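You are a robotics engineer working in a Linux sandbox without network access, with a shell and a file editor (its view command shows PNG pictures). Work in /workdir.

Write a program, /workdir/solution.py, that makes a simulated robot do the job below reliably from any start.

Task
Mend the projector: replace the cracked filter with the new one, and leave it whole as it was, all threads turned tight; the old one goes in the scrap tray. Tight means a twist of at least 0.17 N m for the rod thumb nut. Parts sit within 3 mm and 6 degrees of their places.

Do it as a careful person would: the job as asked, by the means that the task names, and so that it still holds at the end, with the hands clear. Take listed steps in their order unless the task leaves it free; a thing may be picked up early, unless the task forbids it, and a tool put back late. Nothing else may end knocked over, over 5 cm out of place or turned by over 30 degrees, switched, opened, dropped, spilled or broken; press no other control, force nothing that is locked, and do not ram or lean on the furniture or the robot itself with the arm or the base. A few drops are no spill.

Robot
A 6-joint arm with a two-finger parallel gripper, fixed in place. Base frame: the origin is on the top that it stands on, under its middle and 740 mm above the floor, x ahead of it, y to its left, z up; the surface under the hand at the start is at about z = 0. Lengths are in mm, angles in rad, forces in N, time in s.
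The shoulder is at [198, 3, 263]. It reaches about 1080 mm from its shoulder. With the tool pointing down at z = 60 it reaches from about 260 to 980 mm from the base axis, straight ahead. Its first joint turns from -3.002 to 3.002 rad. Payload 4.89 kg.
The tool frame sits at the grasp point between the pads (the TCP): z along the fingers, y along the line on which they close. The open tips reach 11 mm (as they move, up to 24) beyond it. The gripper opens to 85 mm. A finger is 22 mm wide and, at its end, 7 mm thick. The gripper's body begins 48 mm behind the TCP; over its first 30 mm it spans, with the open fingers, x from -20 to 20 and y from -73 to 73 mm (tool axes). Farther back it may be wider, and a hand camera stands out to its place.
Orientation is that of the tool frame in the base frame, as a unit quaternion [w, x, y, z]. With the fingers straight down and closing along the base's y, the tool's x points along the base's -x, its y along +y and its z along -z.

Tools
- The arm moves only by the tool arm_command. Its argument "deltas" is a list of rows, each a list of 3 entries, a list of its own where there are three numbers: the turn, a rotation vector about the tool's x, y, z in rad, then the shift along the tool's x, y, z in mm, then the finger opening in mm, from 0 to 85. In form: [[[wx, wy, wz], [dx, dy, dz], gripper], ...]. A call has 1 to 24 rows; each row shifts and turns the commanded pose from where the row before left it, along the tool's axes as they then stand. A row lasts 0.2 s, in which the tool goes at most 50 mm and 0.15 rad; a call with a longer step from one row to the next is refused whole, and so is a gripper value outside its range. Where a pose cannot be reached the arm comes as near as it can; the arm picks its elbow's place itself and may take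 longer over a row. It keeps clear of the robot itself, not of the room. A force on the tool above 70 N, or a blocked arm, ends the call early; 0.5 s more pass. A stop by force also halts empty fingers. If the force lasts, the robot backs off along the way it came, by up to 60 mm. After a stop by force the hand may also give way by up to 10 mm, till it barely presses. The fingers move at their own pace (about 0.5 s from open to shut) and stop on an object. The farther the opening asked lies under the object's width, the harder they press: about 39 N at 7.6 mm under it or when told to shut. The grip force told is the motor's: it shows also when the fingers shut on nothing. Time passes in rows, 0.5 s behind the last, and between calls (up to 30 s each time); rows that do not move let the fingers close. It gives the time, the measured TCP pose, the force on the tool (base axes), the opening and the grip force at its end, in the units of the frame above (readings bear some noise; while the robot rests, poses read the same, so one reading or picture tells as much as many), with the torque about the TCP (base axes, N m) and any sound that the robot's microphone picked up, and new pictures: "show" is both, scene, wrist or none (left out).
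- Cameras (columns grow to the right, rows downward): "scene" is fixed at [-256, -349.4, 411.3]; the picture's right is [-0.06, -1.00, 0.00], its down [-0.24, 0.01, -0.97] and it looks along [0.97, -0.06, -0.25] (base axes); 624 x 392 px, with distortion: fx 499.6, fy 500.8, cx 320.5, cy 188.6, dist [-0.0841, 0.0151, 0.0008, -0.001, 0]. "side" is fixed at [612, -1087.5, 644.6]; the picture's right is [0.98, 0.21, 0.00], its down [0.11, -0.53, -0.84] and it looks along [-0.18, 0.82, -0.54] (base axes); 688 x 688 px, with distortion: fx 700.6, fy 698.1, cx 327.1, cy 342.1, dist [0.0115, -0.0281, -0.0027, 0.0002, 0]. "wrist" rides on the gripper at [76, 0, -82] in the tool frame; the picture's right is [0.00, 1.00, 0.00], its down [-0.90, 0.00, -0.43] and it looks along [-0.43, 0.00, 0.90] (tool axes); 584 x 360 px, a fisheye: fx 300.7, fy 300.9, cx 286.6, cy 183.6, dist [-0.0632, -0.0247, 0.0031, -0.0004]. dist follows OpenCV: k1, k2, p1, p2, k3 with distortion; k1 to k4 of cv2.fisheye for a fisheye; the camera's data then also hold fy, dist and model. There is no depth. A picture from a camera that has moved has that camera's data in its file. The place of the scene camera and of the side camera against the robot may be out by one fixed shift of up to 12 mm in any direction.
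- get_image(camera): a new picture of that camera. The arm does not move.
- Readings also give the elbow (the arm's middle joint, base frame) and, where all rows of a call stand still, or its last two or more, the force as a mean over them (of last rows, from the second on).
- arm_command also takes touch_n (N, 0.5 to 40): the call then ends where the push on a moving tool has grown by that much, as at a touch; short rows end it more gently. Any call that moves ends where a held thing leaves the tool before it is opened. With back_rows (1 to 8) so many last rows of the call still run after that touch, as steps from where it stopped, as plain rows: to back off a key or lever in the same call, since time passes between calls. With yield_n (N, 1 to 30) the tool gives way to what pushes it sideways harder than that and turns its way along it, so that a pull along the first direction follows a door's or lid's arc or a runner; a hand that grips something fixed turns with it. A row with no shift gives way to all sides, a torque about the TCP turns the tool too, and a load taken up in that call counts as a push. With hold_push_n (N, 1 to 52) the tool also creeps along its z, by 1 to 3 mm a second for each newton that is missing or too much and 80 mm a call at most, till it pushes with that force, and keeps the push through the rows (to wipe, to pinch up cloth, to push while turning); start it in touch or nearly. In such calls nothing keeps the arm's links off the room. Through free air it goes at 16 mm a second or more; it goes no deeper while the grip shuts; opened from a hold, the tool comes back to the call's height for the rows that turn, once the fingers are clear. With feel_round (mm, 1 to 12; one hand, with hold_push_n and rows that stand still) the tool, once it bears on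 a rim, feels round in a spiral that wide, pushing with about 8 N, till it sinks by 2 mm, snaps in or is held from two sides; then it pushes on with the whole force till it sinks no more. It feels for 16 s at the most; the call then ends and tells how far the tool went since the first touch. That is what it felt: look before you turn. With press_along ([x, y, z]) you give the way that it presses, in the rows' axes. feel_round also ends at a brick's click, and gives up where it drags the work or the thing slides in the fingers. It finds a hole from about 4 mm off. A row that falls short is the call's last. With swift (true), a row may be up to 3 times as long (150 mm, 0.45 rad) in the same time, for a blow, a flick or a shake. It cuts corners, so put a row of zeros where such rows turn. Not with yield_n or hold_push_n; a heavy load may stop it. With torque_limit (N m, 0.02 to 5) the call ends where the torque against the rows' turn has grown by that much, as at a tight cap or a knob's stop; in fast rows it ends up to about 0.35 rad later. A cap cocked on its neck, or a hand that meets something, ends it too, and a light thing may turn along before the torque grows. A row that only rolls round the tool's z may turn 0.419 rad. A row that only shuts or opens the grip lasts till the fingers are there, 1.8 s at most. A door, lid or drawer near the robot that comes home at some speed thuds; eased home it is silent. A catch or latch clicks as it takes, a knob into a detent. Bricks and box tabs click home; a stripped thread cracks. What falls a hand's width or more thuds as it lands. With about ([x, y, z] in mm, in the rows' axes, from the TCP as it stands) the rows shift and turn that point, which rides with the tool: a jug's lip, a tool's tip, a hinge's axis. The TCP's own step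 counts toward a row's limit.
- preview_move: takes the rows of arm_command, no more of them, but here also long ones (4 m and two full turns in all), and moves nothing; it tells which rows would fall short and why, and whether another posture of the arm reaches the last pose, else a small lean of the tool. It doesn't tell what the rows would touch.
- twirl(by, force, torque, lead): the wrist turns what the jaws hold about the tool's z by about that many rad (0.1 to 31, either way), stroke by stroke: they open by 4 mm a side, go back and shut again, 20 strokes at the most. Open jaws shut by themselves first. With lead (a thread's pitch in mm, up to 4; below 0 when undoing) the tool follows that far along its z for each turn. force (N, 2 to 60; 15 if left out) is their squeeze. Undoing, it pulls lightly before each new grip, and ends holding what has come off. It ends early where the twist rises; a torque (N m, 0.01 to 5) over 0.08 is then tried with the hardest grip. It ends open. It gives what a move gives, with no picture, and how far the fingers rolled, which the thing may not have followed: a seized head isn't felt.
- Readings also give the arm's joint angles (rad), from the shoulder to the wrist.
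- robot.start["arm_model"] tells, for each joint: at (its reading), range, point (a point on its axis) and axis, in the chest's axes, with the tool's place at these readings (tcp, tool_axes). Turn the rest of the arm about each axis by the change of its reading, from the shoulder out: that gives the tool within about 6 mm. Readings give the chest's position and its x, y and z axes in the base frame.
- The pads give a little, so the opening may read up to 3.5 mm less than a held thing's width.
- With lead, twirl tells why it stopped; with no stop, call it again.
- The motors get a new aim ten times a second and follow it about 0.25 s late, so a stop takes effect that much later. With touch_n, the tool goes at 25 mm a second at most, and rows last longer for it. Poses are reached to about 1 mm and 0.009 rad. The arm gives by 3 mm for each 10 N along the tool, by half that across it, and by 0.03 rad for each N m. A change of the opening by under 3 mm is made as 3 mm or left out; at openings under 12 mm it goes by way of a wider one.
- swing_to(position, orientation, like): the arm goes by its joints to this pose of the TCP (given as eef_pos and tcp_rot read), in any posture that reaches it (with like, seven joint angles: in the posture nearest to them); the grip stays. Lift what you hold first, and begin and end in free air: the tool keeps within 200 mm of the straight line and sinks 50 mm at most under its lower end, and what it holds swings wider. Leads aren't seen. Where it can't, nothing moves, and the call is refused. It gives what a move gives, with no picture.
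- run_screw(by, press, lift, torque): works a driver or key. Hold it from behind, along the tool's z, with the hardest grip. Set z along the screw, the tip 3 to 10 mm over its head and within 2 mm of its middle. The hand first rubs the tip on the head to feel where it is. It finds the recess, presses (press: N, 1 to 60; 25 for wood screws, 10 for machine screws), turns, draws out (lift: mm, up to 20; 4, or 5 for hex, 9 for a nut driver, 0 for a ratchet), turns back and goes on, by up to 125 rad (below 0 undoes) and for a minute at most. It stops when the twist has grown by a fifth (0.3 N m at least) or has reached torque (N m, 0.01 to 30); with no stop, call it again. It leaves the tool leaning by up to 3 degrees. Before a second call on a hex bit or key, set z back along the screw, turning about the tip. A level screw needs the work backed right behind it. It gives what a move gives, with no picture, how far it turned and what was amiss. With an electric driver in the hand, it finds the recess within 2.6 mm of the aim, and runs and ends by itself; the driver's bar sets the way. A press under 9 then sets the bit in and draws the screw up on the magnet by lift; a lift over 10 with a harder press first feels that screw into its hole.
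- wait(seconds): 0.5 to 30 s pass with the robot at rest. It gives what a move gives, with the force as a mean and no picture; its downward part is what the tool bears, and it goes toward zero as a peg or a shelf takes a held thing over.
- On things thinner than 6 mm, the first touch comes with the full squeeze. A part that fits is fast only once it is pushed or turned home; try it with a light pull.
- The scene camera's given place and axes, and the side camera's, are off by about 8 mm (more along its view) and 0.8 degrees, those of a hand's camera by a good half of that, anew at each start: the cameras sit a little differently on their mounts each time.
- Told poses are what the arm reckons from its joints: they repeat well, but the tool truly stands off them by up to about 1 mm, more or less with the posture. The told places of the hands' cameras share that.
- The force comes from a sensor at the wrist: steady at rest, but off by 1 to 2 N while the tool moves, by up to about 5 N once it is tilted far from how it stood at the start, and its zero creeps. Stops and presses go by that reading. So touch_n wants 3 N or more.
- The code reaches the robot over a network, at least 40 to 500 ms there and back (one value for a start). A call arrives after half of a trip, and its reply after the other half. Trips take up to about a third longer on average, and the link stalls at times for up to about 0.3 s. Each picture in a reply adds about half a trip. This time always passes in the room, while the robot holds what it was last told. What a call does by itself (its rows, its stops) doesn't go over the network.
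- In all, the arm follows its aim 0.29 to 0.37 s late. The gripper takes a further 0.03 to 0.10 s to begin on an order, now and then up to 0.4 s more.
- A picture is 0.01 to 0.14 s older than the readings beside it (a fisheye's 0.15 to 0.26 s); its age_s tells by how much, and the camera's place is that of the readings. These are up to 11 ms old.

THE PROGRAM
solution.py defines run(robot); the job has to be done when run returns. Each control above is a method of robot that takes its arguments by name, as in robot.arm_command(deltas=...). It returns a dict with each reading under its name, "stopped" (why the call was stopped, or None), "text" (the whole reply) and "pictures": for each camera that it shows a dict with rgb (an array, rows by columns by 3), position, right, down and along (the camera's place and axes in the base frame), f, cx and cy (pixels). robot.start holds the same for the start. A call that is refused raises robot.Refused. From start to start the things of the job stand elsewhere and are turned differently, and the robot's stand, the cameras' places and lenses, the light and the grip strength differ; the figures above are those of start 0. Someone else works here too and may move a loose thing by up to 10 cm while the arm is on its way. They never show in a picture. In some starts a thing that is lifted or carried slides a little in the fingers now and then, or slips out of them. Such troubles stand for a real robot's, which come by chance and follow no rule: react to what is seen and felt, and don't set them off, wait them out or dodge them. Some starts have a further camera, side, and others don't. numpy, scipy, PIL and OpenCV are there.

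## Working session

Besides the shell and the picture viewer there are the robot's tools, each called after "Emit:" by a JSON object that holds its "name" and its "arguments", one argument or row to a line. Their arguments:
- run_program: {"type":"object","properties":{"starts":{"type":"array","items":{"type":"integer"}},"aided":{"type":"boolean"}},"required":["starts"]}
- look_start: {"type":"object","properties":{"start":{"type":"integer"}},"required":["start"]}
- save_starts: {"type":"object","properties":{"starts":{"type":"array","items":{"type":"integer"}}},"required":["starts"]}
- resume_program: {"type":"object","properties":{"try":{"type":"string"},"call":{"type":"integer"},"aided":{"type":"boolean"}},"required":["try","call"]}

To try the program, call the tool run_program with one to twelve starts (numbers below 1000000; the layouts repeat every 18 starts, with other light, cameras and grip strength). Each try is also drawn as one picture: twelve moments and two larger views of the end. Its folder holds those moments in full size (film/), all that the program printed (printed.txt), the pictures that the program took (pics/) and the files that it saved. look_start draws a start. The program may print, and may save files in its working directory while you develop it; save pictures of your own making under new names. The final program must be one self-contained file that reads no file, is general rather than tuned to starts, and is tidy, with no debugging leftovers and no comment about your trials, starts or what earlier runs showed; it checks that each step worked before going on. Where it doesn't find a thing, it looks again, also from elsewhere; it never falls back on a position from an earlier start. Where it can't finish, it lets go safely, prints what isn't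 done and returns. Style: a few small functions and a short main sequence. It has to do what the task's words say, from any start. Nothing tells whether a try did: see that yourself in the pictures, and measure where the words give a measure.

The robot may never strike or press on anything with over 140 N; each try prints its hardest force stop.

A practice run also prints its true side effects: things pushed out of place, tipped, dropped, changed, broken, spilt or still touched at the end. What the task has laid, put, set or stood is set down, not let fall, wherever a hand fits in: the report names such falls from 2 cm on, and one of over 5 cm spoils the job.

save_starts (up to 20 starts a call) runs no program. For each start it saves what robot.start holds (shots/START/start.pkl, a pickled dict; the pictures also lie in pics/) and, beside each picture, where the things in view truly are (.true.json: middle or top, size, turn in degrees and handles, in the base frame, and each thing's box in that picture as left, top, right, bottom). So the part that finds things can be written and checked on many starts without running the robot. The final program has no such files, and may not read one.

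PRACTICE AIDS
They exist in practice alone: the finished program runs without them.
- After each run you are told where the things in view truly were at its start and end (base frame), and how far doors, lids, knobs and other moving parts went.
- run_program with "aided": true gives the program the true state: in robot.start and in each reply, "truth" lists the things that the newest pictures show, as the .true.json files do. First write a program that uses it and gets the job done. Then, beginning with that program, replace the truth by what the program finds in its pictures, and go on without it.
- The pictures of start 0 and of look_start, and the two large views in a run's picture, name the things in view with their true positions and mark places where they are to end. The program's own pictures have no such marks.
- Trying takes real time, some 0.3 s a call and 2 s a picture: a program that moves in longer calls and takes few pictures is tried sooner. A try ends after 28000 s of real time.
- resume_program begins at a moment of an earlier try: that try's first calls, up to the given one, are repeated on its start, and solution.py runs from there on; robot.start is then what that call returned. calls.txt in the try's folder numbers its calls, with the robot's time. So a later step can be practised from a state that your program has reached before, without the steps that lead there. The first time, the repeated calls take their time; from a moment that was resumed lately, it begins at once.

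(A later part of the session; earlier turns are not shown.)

View /workdir/dev/cr.png

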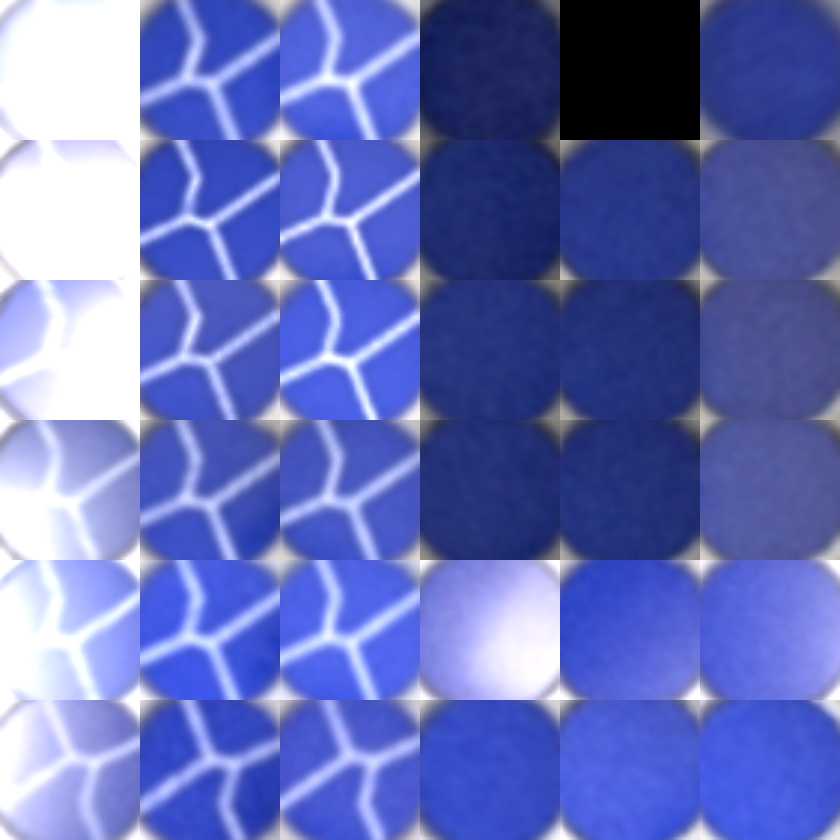

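```bash
cd /workdir; ls; ls dev runs | head -150; wc -l dev/p*.py; cat dev/p1_vision.py
```

```text
__pycache__
dev
pics
runs
shots
solution.py
start0
tools_layout.py
dev:
base.py
build.sh
cr.pkl
cr.png
e1.py
e10.py
e2.py
e3.py
e4.py
e5.py
e6.py
e7.py
e8.py
e9.py
edge.png
final.sh
final_026.py
lay.py
lib.py
mont.py
o.png
old_p1.py
old_p2.py
old_p3.py
p1_vision.py
p2_hand.py
p3_job.py
p4_dev.py
resume.sh
sol_005.py
t1.py
t10.py
t11.py
t12.py
t13.py
t14.py
t15.py
t16.py
t17.py
t18.py
t19.py
t2.py
t20.py
t21.py
t22.py
t23.py
t24.py
t25.py
t26.py
t27.py
t28.py
t3.py
t4.py
t5.py
t6.py
t7.py
t8.py
t9.py
v2_p1.py
v2_p2.py
v2_p3.py
v3_p1.py
v3_p2.py
v3_p3.py
v4_p1.py
v4_p2.py
v4_p3.py
v5_p1.py
v5_p2.py
v5_p3.py
v6_p1_vision.py
v6_p2_hand.py
v6_p3_job.py
vis0.py

runs:
002_start0
003_start0
004_start0
004_start1
004_start10
004_start11
004_start12
004_start15
004_start17
004_start2
004_start3
004_start5
004_start6
004_start7
005_start0
005_start1
005_start10
005_start11
005_start17
005_start5
006_start10
007_start10
008_start5
009_start5
010_start5
011_start10
011_start12
011_start17
011_start5
011_start6
011_start9
012_start10
012_start12
012_start17
012_start5
012_start6
012_start9
013_start17
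013_start9
014_start22
014_start23
014_start24
014_start26
014_start28
014_start30
014_start31
014_start32
015_start32
016_start24
016_start28
016_start29
016_start32
017_start28
018_start28
019_start28
020_start22
020_start31
021_start22
021_start31
022_start22
022_start23
022_start24
022_start26
022_start30
022_start32
023_start100
023_start101
023_start102
023_start103
023_start104
023_start105
023_start106
023_start107
  379 dev/p1_vision.py
  245 dev/p2_hand.py
  435 dev/p3_job.py
   58 dev/p4_dev.py
 1117 total
"""Mend the projector: undo its two thumb nuts, swap the cracked filter for the new one, tighten the nuts."""
from collections import deque, namedtuple
from contextlib import suppress
from itertools import chain, combinations, islice, product

import cv2
import numpy as np
from scipy import ndimage
from scipy.optimize import least_squares
from scipy.spatial.transform import Rotation

# Sizes of the parts (mm); heights are those of undersides, above the bench.
ROD_X, ROD_TOP, THREAD_START = 34.0, 112.0, 100.0
FILTER_SEAT, FILTER_TOP, NUT_SEAT, TRAY_FLOOR = 76.0, 88.0, 94.0, 4.0
PITCH = 1.0
TIGHT = 0.30  # N m; the task asks for 0.17 at least

# Heights of the tool point for passing over the projector, and over everything on the bench.
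NEAR, HIGH = 150.0, 340.0
ROUNDS = 24  # attempts at one step


class Setback(Exception):
    """Something went wrong, and the step is to be tried again."""


# ---------------------------------------------------------------- poses (4 x 4 matrices)

def frame(position=(0, 0, 0), turn=(0, 0, 0)):
    pose = np.eye(4)
    pose[:3, :3], pose[:3, 3] = Rotation.from_rotvec(turn).as_matrix(), position
    return pose


def upright(xy, z, heading=0.0):
    return frame((xy[0], xy[1], z), (0, 0, heading))


def downward(xy, z, heading):
    """The tool pointing down, with its camera side toward the heading."""
    return upright(xy, z, heading) @ frame(turn=(np.pi, 0, 0))


def place(pose, points):
    return np.asarray(points, float) @ pose[:3, :3].T + pose[:3, 3]


def xy_of(pose):
    return pose[:2, 3]


def heading_of(pose):
    return np.arctan2(pose[1, 0], pose[0, 0])


def tilt_of(pose):
    return np.arccos(np.clip(pose[2, 2], -1, 1))


def turn_of(pose):
    return Rotation.from_matrix(pose[:3, :3]).as_rotvec()


def at_height(pose, z):
    return frame((0, 0, z - pose[2, 3])) @ pose


def raised(pose, rise):
    return frame((0, 0, rise)) @ pose


def apart(a, b):
    return np.linalg.norm(xy_of(a) - xy_of(b))


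def along(angle):
    return np.stack([np.cos(angle), np.sin(angle)], -1)


def wrap(angle):
    return (angle + np.pi) % (2 * np.pi) - np.pi


def grid(centre, half, cell, z):
    steps = np.arange(-half, half + cell, cell)
    x, y = np.meshgrid(centre[0] + steps, centre[1] + steps)
    return np.stack([x, y, np.full_like(x, z)], -1)


# ---------------------------------------------------------------- what the parts look like

# An outline has a row for each edge point: its place, its outward normal, the normal of the face that it
# bounds, the colour that is stronger inside and, for a rim that shows only against the background, the slants
# of view from which it does so, with its face turned toward the camera and away from it.
BRASS, BLUE, RED, DARK = (.5, .5, -1), (-.5, -.5, 1), (1, -.5, -.5), (-.2, -.2, -.2)


def circle(radius, z, colour, face=1, rim=(0, 0), count=48):
    normals = along(np.arange(count) * 2 * np.pi / count)
    return np.array([[radius * u, radius * v, z, u, v, 0, 0, 0, face, *colour, *rim] for u, v in normals])


def rectangle(half_x, half_y, z, colour, face=1, rim=(0, 0)):
    rows = [[s * half_x, t * half_y, z, s, 0] for s in (-1, 1) for t in np.linspace(-.8, .8, 9)]
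    rows += [[t * half_x, s * half_y, z, 0, s] for s in (-1, 1) for t in np.linspace(-.85, .85, 15)]
    return np.array([[*row, 0, 0, 0, face, *colour, *rim] for row in rows])


def moved(outline, pose):
    normals = outline[:, 3:9].reshape(-1, 3) @ pose[:3, :3].T
    return np.c_[place(pose, outline[:, :3]), normals.reshape(-1, 6), outline[:, 9:]]


def at_rods(outline, z=0.0):
    return np.vstack([moved(outline, frame((x, 0, z))) for x in (-ROD_X, ROD_X)])


KNURL = np.vstack([circle(12, 15, BRASS, 1, (.02, .25)), circle(12, 4.2, BRASS, -1, (.02, .25)),
                   circle(6.6, 0, BRASS, -1, (-.8, .8), 72),
                   circle(3.6, 14.8, BLUE, 1, count=24), circle(3.6, .3, BLUE, -1, count=24)])
GLASS = circle(13.6, 11, BLUE)
PLATE = np.vstack([GLASS, rectangle(42, 22, 11.5, BLUE), at_rods(circle(3.6, 18, DARK, count=24)),
                   circle(13.6, 0, DARK, -1), rectangle(42, 22, 0, BLUE, -1),
                   at_rods(circle(3.6, 0, DARK, -1, count=24))])
RIMS = np.vstack([rectangle(62.5, 47.5, 22, RED, 1, (.02, .02)), rectangle(62.5, 47.5, 0, RED, -1, (.02, .02))])

# How far a pose may be off a guess, along and about its own axes.
FLAT = (10, 10, 0, 0, 0, .2)           # a thing that stands at a known height
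RAISED = (10, 10, 10, 0, 0, .2)        # an upright thing whose height is in doubt
LOOSE = (10, 10, 10, .3, .3, .2)       # a thing that may have fallen
THREADED = (.5, .5, 5, 0, 0, 0)        # a thing somewhere along the rods
PINCHED = (4, 1, 4, 0, 0, .02)         # a thing that can slide between the pads

# A kind of thing: its outline; the colour, height and diameter of the patch that it is noticed by; the turn after
# which it looks the same again; how it may lie; its width; and the share of its outline that pictures have to show.
Kind = namedtuple("Kind", "outline colour height diameter period spread width least")
NUT = Kind(KNURL, BRASS, 9, 25, 0, LOOSE, 24.5, .6)
FILTER = Kind(PLATE, BLUE, 11, 27, np.pi, LOOSE, 44, .6)
FILTER_FACE_DOWN = FILTER._replace(colour=DARK, height=0)
FITTED_FILTER = FILTER._replace(outline=GLASS, least=.7)
TRAY = Kind(RIMS, RED, 12, 128, np.pi, FLAT, 95, .45)
PROJECTOR = Kind(np.vstack([moved(GLASS, frame((0, 0, FILTER_SEAT))), at_rods(KNURL, NUT_SEAT)]),
                 BLUE, FILTER_SEAT + 11, 27, np.pi, RAISED, 44, .75)

Thing = namedtuple("Thing", "share kind pose")


def strength(rgb, bench, colour):
    """How strongly each pixel has the colour, whatever the light; DARK stands for a dark spot on a pale plate."""
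    if colour == DARK:
        return 3 * ndimage.black_tophat(ndimage.gaussian_filter(np.maximum(rgb / bench @ BLUE, 0), 1), 27)
    r, g, b = np.moveaxis(np.log(rgb + 8), -1, 0)
    if colour == BRASS:
        return g - b - np.log(bench[1] / bench[2]) - np.maximum(r - g - .4, 0) - np.maximum(g - r, 0)
    return r - g - abs(g - b) / 2 if colour == RED else 1.5 * (b - np.maximum(r, g))


# ---------------------------------------------------------------- pictures

class View:
    """One picture; mount is the camera's shift and turn from its told place."""

    def __init__(self, picture, mount=np.zeros(6)):
        self.lens, self.mount = picture, mount
        self.rgb = cv2.GaussianBlur(picture["rgb"].astype(np.float32), (0, 0), .6)
        self.origin = np.array(picture["position"], float)
        self.axes = np.array([picture["right"], picture["down"], picture["along"]], float)
        self.bench = self.bench_colour()
        self.floor = self.floor_heights()

    def project(self, points, mount=None):
        mount, lens = self.mount if mount is None else mount, self.lens
        seen = ((points - self.origin) @ self.axes.T - mount[:3]) @ Rotation.from_rotvec(mount[3:]).as_matrix()
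        off = np.hypot(seen[..., 0], seen[..., 1]) + 1e-9
        angle = np.arctan2(off, seen[..., 2])
        fisheye = lens.get("model") == "fisheye"
        radius = angle if fisheye else np.tan(angle)
        radius = radius * (1 + sum(k * radius ** (2 * i + 2)
                                   for i, k in enumerate(lens.get("dist", [])[:4 if fisheye else 2])))
        pixels = seen[..., :2] * (radius / off)[..., None] * [lens["f"], lens.get("fy", lens["f"])]
        return np.where((angle < (1.1 if fisheye else .8))[..., None], pixels + [lens["cx"], lens["cy"]], -99)

    def sightline(self, point, heights):
        """Where the ray that shows this point passes these heights."""
        ray = point - self.origin - self.mount[:3] @ self.axes
        return point + np.outer(heights - point[2], ray / ray[2])

    def colours(self, pixels):
        return cv2.remap(self.rgb, pixels.astype(np.float32), None, cv2.INTER_LINEAR)

    def bench_colour(self):
        """The commonest beige of the picture."""
        rgb = cv2.blur(self.rgb, (9, 9))[::4, ::4].reshape(-1, 3) + 1
        warmth = np.log(rgb[:, :2].mean(1) / rgb[:, 2])
        beige = (warmth > .03) & (warmth < .5) & (abs(np.log(rgb[:, 0] / rgb[:, 1])) < .3) & (rgb.sum(1) > 120)
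        if beige.sum() < 50:
            return np.median(rgb, 0)
        return np.median(rgb[beige & (warmth >= np.percentile(warmth[beige], 60))], 0)

    def floor_heights(self):
        """For each pixel, the height down to which its ray is known to be free: to bare bench, or to the tray."""
        smooth = cv2.GaussianBlur(self.rgb, (0, 0), 1.4)
        r, g, b = np.moveaxis(np.log((smooth + 8) / (self.bench + 8)), -1, 0)
        light, warmth = (r + g + b) / 3, (r + g) / 2 - b
        plain = cv2.morphologyEx(light, cv2.MORPH_GRADIENT, np.ones((3, 3), np.uint8)) < .06
        bare = plain & (abs(warmth) < .075) & (abs(r - g) < .07) & (light > -.8)
        floor = np.full(bare.shape, np.inf, np.float32)
        for mask, height, least in ((strength(smooth, self.bench, RED) > .35, 24, 900), (bare, 0, 6000)):
            labels, _ = ndimage.label(ndimage.binary_opening(mask, np.ones((5, 5))))
            sizes = np.bincount(labels.ravel())
            papery = np.bincount(labels.ravel(), warmth.ravel()) < -.04 * sizes
            floor[(labels > 0) & ((sizes > least) & ~papery)[labels]] = height
        return floor

    def floor_behind(self, points):
        pixels = np.moveaxis(self.project(points)[..., ::-1], -1, 0)
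        return ndimage.map_coordinates(self.floor, pixels, order=0, cval=np.inf)


def patches(view, kind, centre, half):
    """Middles of the patches with the kind's colour and about its size, were it standing on the bench."""
    cell = kind.diameter / 20
    points = grid(centre, half, cell, kind.height)
    level, found = strength(view.colours(view.project(points)), view.bench, kind.colour), []
    for threshold in (.6, .35, .2):
        mask = ndimage.binary_fill_holes(ndimage.binary_closing(level > threshold, iterations=2))
        labels, _ = ndimage.label(ndimage.binary_opening(mask, iterations=2))
        sizes = 2 * cell * np.sqrt(np.bincount(labels.ravel()) / np.pi) / kind.diameter
        least, most = (.55, 1.9) if kind.spread is LOOSE else (.7, 1.3)
        found += [points[labels == label].mean(0) for label in np.flatnonzero((least < sizes) & (sizes < most))]
    return distinct(found, kind.diameter / 3)


def distinct(points, gap):
    kept = []
    for point in points:
        if all(np.linalg.norm(point - other) > gap for other in kept):
            kept.append(point)
    return kept


def crossings(views, kind, centre, half):
    """The points where the rays to a patch of the kind meet from two views, the closest meetings first."""
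    heights = np.arange(ROD_TOP + 25)
    rays = [[view.sightline(point, heights) for point in patches(view, kind, centre, half)] for view in views]
    meetings = []
    for first, second in chain.from_iterable(product(*pair) for pair in combinations(rays, 2)):
        gaps = np.linalg.norm(first - second, axis=1)
        meetings += [(gaps.min(), *(first + second)[gaps.argmin()] / 2)] * int(gaps.min() < 7)
    return distinct((np.array(point) for _, *point in sorted(meetings)), 5)


def edge_profiles(view, outline, pose, reach):
    """For each edge point that shows: its row, pixel and normal, and the fall of its colour across the edge."""
    points, normals, faces, colours, rims = np.split(moved(outline, pose), [3, 6, 9, 12], axis=1)
    pixels, sight = view.project(points), view.origin - points
    distance = np.linalg.norm(sight, axis=1)
    tangent = view.project(points + .1 * np.cross(faces, normals)) - pixels
    across = tangent[:, ::-1] * [1, -1] / (np.linalg.norm(tangent, axis=1, keepdims=True) + 1e-9)
    outward = view.project(points + .1 * (normals + np.sign(rims[:, 1:]) * faces)) - pixels
    across *= np.sign((outward * across).sum(1, keepdims=True))
    side, face = ((vectors * sight).sum(1) / distance for vectors in (normals, faces))
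    shows = np.where(rims[:, 1], np.where(face > 0, side < rims[:, 0], side > rims[:, 1]), face > .25)
    shows &= ((pixels > 4) & (pixels < np.array(view.rgb.shape[1::-1]) - 5)).all(1)
    span = np.ceil(max(3, reach * view.lens["f"] / distance.mean()))
    steps = np.arange(-span, span + .1, .5)
    levels = (view.colours(pixels[:, None] + steps[:, None] * across[:, None]) / view.bench * colours[:, None]).sum(2)
    fall = -2 * ndimage.gaussian_filter1d(levels, 1.6, 1, 1, mode="nearest")
    return outline[shows], pixels[shows], across[shows], steps, fall[shows]


def find_edges(view, outline, pose, reach):
    """The edges found within reach (mm) of the outline, and the share of it that lies on an edge."""
    outline, pixels, across, steps, fall = edge_profiles(view, outline, pose, reach)
    peak = np.clip(fall.argmax(1), 1, len(steps) - 2)
    before, top, after = (fall[np.arange(len(peak)), peak + i] for i in (-1, 0, 1))
    shift = steps[peak] + .25 * (before - after) / np.minimum(before - 2 * top + after, -1e-9)
    good = (top >= np.maximum(before, after)) & (top > .018)
    share = (good & (abs(shift) < 1)).sum() / max(len(good), 30)
    return (outline[good, :3], (pixels + shift[:, None] * across)[good], across[good]), share


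def misfit(view, edges, pose, mount=None):
    points, pixels, across = edges
    return ((view.project(place(pose, points), mount) - pixels) * across).sum(1)


def solve(errors, spread, start=None):
    """Robust least squares, for values that are expected within their spread of zero."""
    spread = np.array(spread, float)
    start = np.zeros(len(spread)) if start is None else start / np.maximum(spread, 1e-9)
    return spread * least_squares(lambda v: np.append(errors(v * spread), .5 * v), start, loss="soft_l1",
                                  f_scale=.4, max_nfev=15, ftol=1e-4).x


def fit(views, kind, guess, spread, reach=5.0):
    """The thing within reach (mm) of the guess whose outline lies best on the edges in these views."""
    change, pose, spread = np.zeros(6), guess, np.multiply(spread, [1, 1, 1, 1, 1, kind.period > 0])
    for part in (1, .7, .45, .25, .15):
        edges = [find_edges(view, kind.outline, pose, reach * part)[0] for view in views]
        if sum(len(found[0]) for found in edges) < 12:
            return Thing(0.0, kind, guess)
        change = solve(lambda v: np.concatenate([misfit(view, found, guess @ frame(v[:3], v[3:]))
                                                 for view, found in zip(views, edges)]), spread, change)
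        pose = guess @ frame(change[:3], change[3:])
    return Thing(np.mean(sorted(find_edges(view, kind.outline, pose, 0)[1] for view in views)[-2:]), kind, pose)


def best(things):
    """The best match among them; None if none is good enough."""
    return max((thing for thing in things if thing.share > thing.kind.least),
               key=lambda thing: thing.share, default=None)


def match(views, kind, middle):
    """The thing of this kind that has its patch here, however it is turned; None if there is none."""
    def likeliest(poses, outline, count):
        def contrast(pose):
            falls = (edge_profiles(view, outline, pose, kind.diameter / 12)[-1] for view in views)
            return sum(np.sqrt(np.maximum(fall.max(1), 0)).sum() / max(len(fall), 30) for fall in falls)
        return sorted(poses, key=contrast)[-count:]

    def spins(pose):
        return [pose @ frame(turn=(0, 0, angle)) for angle in np.arange(0, kind.period + .01, .1)]

    guesses = [frame(middle, (*tilt * along(2.4 * i), 0)) @ frame((0, 0, -kind.height))
               for i, tilt in enumerate(np.arccos(np.linspace(1, -1, 150)))]
    if kind.spread is LOOSE:
        round_part = kind.outline[np.hypot(*kind.outline[:, :2].T) < 14]
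        guesses = likeliest(guesses, round_part, 6) + guesses[:1]
        guesses = [likeliest(spins(pose), kind.outline, 1)[0] for pose in guesses]
        guesses += [pose @ frame((0, 0, 2 * kind.height), (np.pi, 0, 0)) for pose in guesses if kind is NUT]
    else:
        guesses = likeliest(spins(guesses[0]), kind.outline, 4)
    return best(fit(views, kind, guess, kind.spread, max(5, kind.diameter / 10)) for guess in guesses)


def spot(views, kind, centre, half):
    """The things of this kind that these views show within half of the centre, the best matches first."""
    if kind.spread is LOOSE:
        middles = crossings(views, kind, centre, half)
    else:
        middles = distinct(chain.from_iterable(patches(view, kind, centre, half) for view in views), 5)
    return sorted(filter(None, (match(views, kind, middle) for middle in middles)), key=lambda thing: -thing.share)


def is_cracked(views, pose):
    """Whether pale lines run across the blue glass of the filter at this pose."""
    view = max(views, key=lambda view: find_edges(view, GLASS, pose, 0)[1])
    points = grid((0, 0), 11.5, .5, 11)
    red, _, blue = np.moveaxis(view.colours(view.project(place(pose, points))), -1, 0)
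    lines = ndimage.white_tophat(ndimage.gaussian_filter(red, 1.5), 11) / blue.mean()
    return np.percentile(lines[np.hypot(points[..., 0], points[..., 1]) < 10], 90) > .06


def has_cord(views, pose):
    """Whether a yellow cord leads away from this place: a yellow plug looks much like a nut on its side."""
    middle = place(pose, (0, 0, 8))
    points = grid(middle, 50, 1, middle[2])
    distance = np.linalg.norm(points - middle, axis=-1)
    yellows = (strength(view.colours(view.project(points)), view.bench, BRASS) > .25 for view in views)
    return any(ndimage.binary_propagation(yellow & (distance < 8), mask=yellow)[distance > 45].any()
               for yellow in yellows)


def calibrate(sightings):
    """The wrist camera's mount error and the projector's pose, from views of it as (view, rough pose)."""
    guess = upright(np.mean([xy_of(pose) for _, pose in sightings], 0), 0, heading_of(sightings[0][1]))
    poses = [pose @ frame(turn=(0, 0, np.pi * (pose[:2, 0] @ guess[:2, 0] < 0))) for _, pose in sightings]
    values = np.zeros(12)
    for _ in range(3):
        edges = [(view, find_edges(view, PROJECTOR.outline, pose, 1)[0]) for (view, _), pose in zip(sightings, poses)]
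        values = solve(lambda v: np.concatenate([misfit(view, found, guess @ frame(v[6:9], v[9:]), v[:6])
                                                 for view, found in edges]), (5, 5, 10, .01, .01, .01) + FLAT, values)
        poses = [guess @ frame(values[6:9], values[9:])] * len(poses)
        for view, _ in sightings:
            view.mount = values[:6]
    share = np.mean([find_edges(view, PROJECTOR.outline, poses[0], 0)[1] for view, _ in sightings])
    return values[:6], poses[0], share
```

```bash
cd /workdir; cat dev/p2_hand.py
```

```text
# ---------------------------------------------------------------- the arm

ARM_AXIS, ARM_OFFSET = np.array([60.0, 0.0]), 133.0


def polar(xy):
    x, y = np.moveaxis(xy - ARM_AXIS, -1, 0)
    return np.hypot(x, y), np.arctan2(y, x)


def rest_heading(xy):
    """The tool's heading at this place with the last joint in the middle of its range."""
    radius, bearing = polar(xy)
    return bearing - np.arcsin(ARM_OFFSET / np.maximum(radius, ARM_OFFSET)) + np.pi


def roll_of(pose):
    return wrap(heading_of(pose) - rest_heading(xy_of(pose)))


def path(start, goals, step):
    """Tool poses from start by way of the goals, round the arm's axis and within the last joint's range."""
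    poses = []
    for pair in zip([start, *goals], goals):
        first, last = (np.r_[polar(xy_of(p)), p[2, 3], rest_heading(xy_of(p)) + roll_of(p),
                             turn_of(np.linalg.inv(downward((0, 0), 0, heading_of(p))) @ p)] for p in pair)
        change = last - first
        length = np.linalg.norm(change[:3] * [1, max(first[0], last[0]), 1])
        count = int(max(length / step, (abs(change[3]) + np.linalg.norm(change[4:])) / .14)) + 1
        for radius, bearing, z, heading, *lean in np.linspace(first, last, count + 1)[1:]:
            poses.append(downward(ARM_AXIS + radius * along(bearing), z, heading) @ frame(turn=lean))
    return poses


def tip_depth(opening):
    return np.interp(opening, [24, 44, 60, 85], [24.4, 22.3, 19.3, 11.4])


def hand_points(opening):
    """Points on the outside of the fingers, knuckles, palm, wrist and camera, in the tool's frame."""
    half, tip = opening / 2, tip_depth(opening)
    corners = [(11, half + 8, tip), (11, half + 14, tip - 20), (14, half + 20, tip - 36), (14, half + 32, tip - 46),
               (14, (half + 101) / 2, tip / 2 - 60), (14, 69, -75), (38, 25, -62), (40, 30, -150), (55, 45, -240)]
    points = [(a * x, b * y, z) for x, y, z in corners for a in (-1, 0, 1) for b in (-1, 1)]
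    return np.array(points + [(x, y, z) for x, z in ((60, -85), (85, -75), (108, -90)) for y in (-20, 0, 20)])


class Room:
    """A map of the heights down to which the room has been seen to be free."""
    CELL, LEVELS, TALLEST = 5.0, (1, 8, 16, 25, 35, 45, 55, 65, ROD_TOP + 3, 135, 160, 190, 220), 285

    def __init__(self, views=()):
        self.cells, self.views = grid((400, 0), 1000, self.CELL, 0)[..., :2], deque(maxlen=30)
        self.heights = np.full(self.cells.shape[:2], np.inf)
        for view in views:
            self.add(view)

    def add(self, view):
        self.views.append(view)
        near = np.linalg.norm(self.cells - view.origin[:2], axis=-1) < 500
        for z in self.LEVELS:
            doubt = near & (self.heights > z)
            free = view.floor_behind(np.c_[self.cells[doubt], np.full(doubt.sum(), z)]) < z
            self.heights[doubt] = np.where(free, z, self.heights[doubt])
        # No wall can stand between the arm and the places where the bench has been seen.
        seen = (self.heights < 5) | (polar(self.cells)[0] < 100)
        hull = cv2.fillConvexPoly(np.zeros(seen.shape, np.uint8), cv2.convexHull(np.argwhere(seen)[:, ::-1].copy()), 1)
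        self.heights[(hull > 0) & (self.heights > self.TALLEST)] = self.TALLEST

    def add_projector(self, pose):
        """Mark its rods, and take the room over it as free, in a funnel."""
        x, y = np.moveaxis((self.cells - xy_of(pose)) @ pose[:2, :2], -1, 0)
        self.heights = np.minimum(self.heights, np.interp(np.hypot(x, y), [100, 190], [FILTER_TOP, 210], right=np.inf))
        self.heights[np.hypot(abs(x) - ROD_X, y) < 14] = ROD_TOP + 3

    def index(self, points):
        return np.moveaxis((points[..., 1::-1] - self.cells[0, 0, ::-1]) / self.CELL, -1, 0)

    def depths(self, points, margin):
        """How far each point lies under the highest thing that may stand within the margin (mm) of it."""
        heights = ndimage.maximum_filter(self.heights, int(2 * margin / self.CELL) + 1)
        return ndimage.map_coordinates(heights, self.index(points), order=0, cval=np.inf) - points[..., 2]

    def free_spots(self, start, taken):
        """Some places in easy reach, with bare bench round them and on the way there from start; the best first."""
        room = np.min([ndimage.distance_transform_edt(self.heights < 5) * self.CELL]
                      + [np.linalg.norm(self.cells - xy, axis=-1) for xy in taken], 0)
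        way = self.index(start + np.multiply.outer(np.linspace(0, 1, 16), self.cells - start))
        cramped = np.maximum(1 - ndimage.map_coordinates(room, way, order=0) / 45, 0).mean(0)
        radius = polar(self.cells)[0]
        score = (np.minimum(room, 90) - (.15 + .5 * cramped) * np.linalg.norm(self.cells - start, axis=-1)
                 - .5 * np.maximum(abs(radius - 550) - 190, 0))
        usable = (room > 25) & (radius > 325) & (abs(rest_heading(self.cells) - np.pi) < 1.75)
        order = np.argsort(np.where(usable, -score, np.inf).ravel())[:min(1500, usable.sum())]
        return distinct(self.cells.reshape(-1, 2)[order], 60)[:6]

    def way_out(self, points, taken):
        """The shift along the bench that takes a thing with these points toward a free spot and past the least."""
        middle, shifts = points[:, :2].mean(0), 80 * along(np.arange(36) * np.pi / 18)
        swept = points[:, None, None, :2] + np.multiply.outer(np.linspace(.2, 1.4, 7), shifts)
        swept = np.insert(swept, 2, 10, axis=-1)
        blocked = sum((self.depths(swept, margin) > 0).mean((0, 1)) for margin in (0, 5, 10, 20))
        beside = sum(np.linalg.norm(middle + shifts - xy, axis=1) for xy in self.free_spots(middle, taken)[:1])
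        log("way out", blocked, beside)
        return shifts[np.argmin(blocked + beside / 500)]


class Hand:
    """The robot's hand and its camera, with what they have seen and done so far."""

    def __init__(self, robot):
        self.robot, self.state, self.opening, self.load = robot, robot.start, 85.0, None
        self.aim, self.trail, self.mount, self.room = self.pose(), [self.pose()], np.zeros(6), Room()
        self.tried, self.placed, self.scrapped, self.setbacks, self.misses = [], [], [], 0, 0

    def pose(self):
        w, x, y, z = self.state["tcp_rot"]
        return frame(self.state["eef_pos"], Rotation.from_quat([x, y, z, w]).as_rotvec())

    def holds(self):
        return self.state["grip_width"] > self.opening + 4 and self.state["finger_force"] > 8

    def points(self):
        """Points on the hand and its load, in the tool's frame."""
        if not self.load:
            return hand_points(self.opening)
        load = place(self.load.pose, self.load.kind.outline[::3, :3])
        return np.vstack([hand_points(self.state["grip_width"]), load])

    def rows(self, poses):
        steps = [np.linalg.inv(a) @ b for a, b in zip([self.aim] + poses, poses)]
        return [[turn_of(step).tolist(), step[:3, 3].tolist(), self.opening] for step in steps]

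    def command(self, rows, **options):
        self.state = self.robot.arm_command(deltas=rows, **options)
        if self.load and not self.holds():
            self.load, self.aim = None, self.pose()
            raise Setback("the part slipped out of the fingers")

    def stay(self, **options):
        self.command(self.rows([self.aim]), **options)

    def grip(self, opening):
        self.opening, self.load = float(opening), None
        self.stay()

    def look(self):
        self.stay(show="wrist")
        self.room.add(View(self.state["pictures"]["wrist"], self.mount))
        return self.room.views[-1]

    def advance(self, goals, step, **guard):
        """Go toward these poses in turn; tells whether it got to the last without a stop."""
        rows = self.rows(path(self.aim, goals, step))
        for first in range(0, len(rows), 24):
            self.command(rows[first:first + 24], **guard)
            if self.state["stopped"]:
                break
        error = np.linalg.inv(goals[-1]) @ self.pose()
        arrived = not self.state["stopped"] and np.linalg.norm(error[:3, 3]) < 6
        # Half of a small error is friction, the other half is taken as drift of the commanded pose.
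        self.aim = goals[-1] @ frame(error[:3, 3] / 2, turn_of(error) / 2) if arrived else self.pose()
        return arrived

    def move(self, *goals, **guard):
        if not self.advance(goals, 35.0, **guard):
            raise Setback("the arm was stopped on its way")

    def back_out(self):
        """Go back along the last journey, away from whatever has hemmed the hand in."""
        passed = np.argmin([np.linalg.norm((pose - self.aim) * [100, 100, 100, 1]) for pose in self.trail])
        self.trail = self.trail[:max(passed, 1)]
        log("backing out", len(self.trail), self.trail[0][:3, 3])
        with suppress(Setback, self.robot.Refused):
            self.move(*self.trail[::-1])

    def settle(self, goal):
        """Go to the pose as exactly as the arm's friction lets it."""
        for _ in range(4):
            self.move(goal)
            if apart(self.pose(), goal) < .35:
                break

    def feel(self, goal, force=6.0):
        """Go slowly up or down to the pose, but stop at a touch that comes again; tells how much was left."""
        left = np.inf
        for _ in range(4):
            arrived = self.advance([goal], 4.0, touch_n=force)
            before, left = left, abs(self.pose()[2, 3] - goal[2, 3])
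            if arrived or left > before - 1 or "limit" in str(self.state["stopped"]):
                break
        return left

    def feel_round(self, radius):
        self.stay(hold_push_n=10, feel_round=radius)
        self.aim = self.pose()

    def twirl(self, by, torque):
        """Turn a nut in, or out (by < 0), following its thread; tells why the robot stopped early, if it did."""
        self.state = self.robot.twirl(by=by, lead=PITCH if by > 0 else -PITCH, force=30, torque=torque)
        self.aim = self.pose()
        log("twirl", self.state["stopped"], self.state["fingers rolled"], self.state["eef_pos"])
        return self.state["stopped"] or ""

    def lowest(self, poses):
        """For each pose, the least height at which the hand and its load are seen to have room; HIGH at most."""
        depths = self.room.depths(np.array([place(at_height(pose, 0), self.points()) for pose in poses]), 15)
        return np.minimum(depths.max(1) + 10, HIGH)

    def crowding(self, poses):
        """For each pose, how much of the room close round the hand is not seen to be free."""
        points = np.array([place(pose, self.points()) for pose in poses])
        return sum((self.room.depths(points, margin) > 2).sum(1) for margin in (0, 5, 10, 20)) / 60

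    def reaches(self, *goals):
        poses = path(self.aim, goals, 35.0)
        poses = poses[::-(len(poses) // 24 + 1)][::-1]
        return "every row is in reach" in self.robot.preview_move(deltas=self.rows(poses))["text"]

    def route(self, goal, *beyond):
        """A way to above the goal that keeps low where there is room; None if no such way is in reach."""
        track = [at_height(self.aim, 0)] + path(at_height(self.aim, 0), [at_height(goal, 0)], 25.0)
        least = min(self.aim[2, 3], goal[2, 3])
        needed = ndimage.maximum_filter1d(self.lowest(track), 3) if len(track) > 2 else np.zeros(2)
        for low, high in ((0, HIGH), (0, 280), (0, 230), (0, NEAR), (NEAR, HIGH), (230, HIGH)):
            heights = np.clip(needed, max(low, least), max(high, least))
            way = [at_height(pose, z) for pose, z in zip(track, heights)]
            way.append(at_height(goal, max(goal[2, 3], min(heights[-1], NEAR))))
            if self.reaches(*way, goal, *beyond):
                return way
        return None

    def travel(self, goal, *beyond):
        """Go to the pose, if it and those beyond it are in reach; tells whether they are."""
        way = self.route(goal, *beyond)
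        if way:
            log("travel", [round(p[2, 3]) for p in way], goal[:3, 3])
            # An empty hand may be on its way to unknown parts of the room, and so is one that has to go high.
            self.trail, wary = way, not self.load or max(pose[2, 3] for pose in way) >= HIGH
            self.move(*way, **({"touch_n": 15} if wary else {}))
            if way[-1][2, 3] > goal[2, 3] + 1 and self.feel(goal, 7.0) > 3:
                raise Setback("something is in the way")
        return way is not None
```

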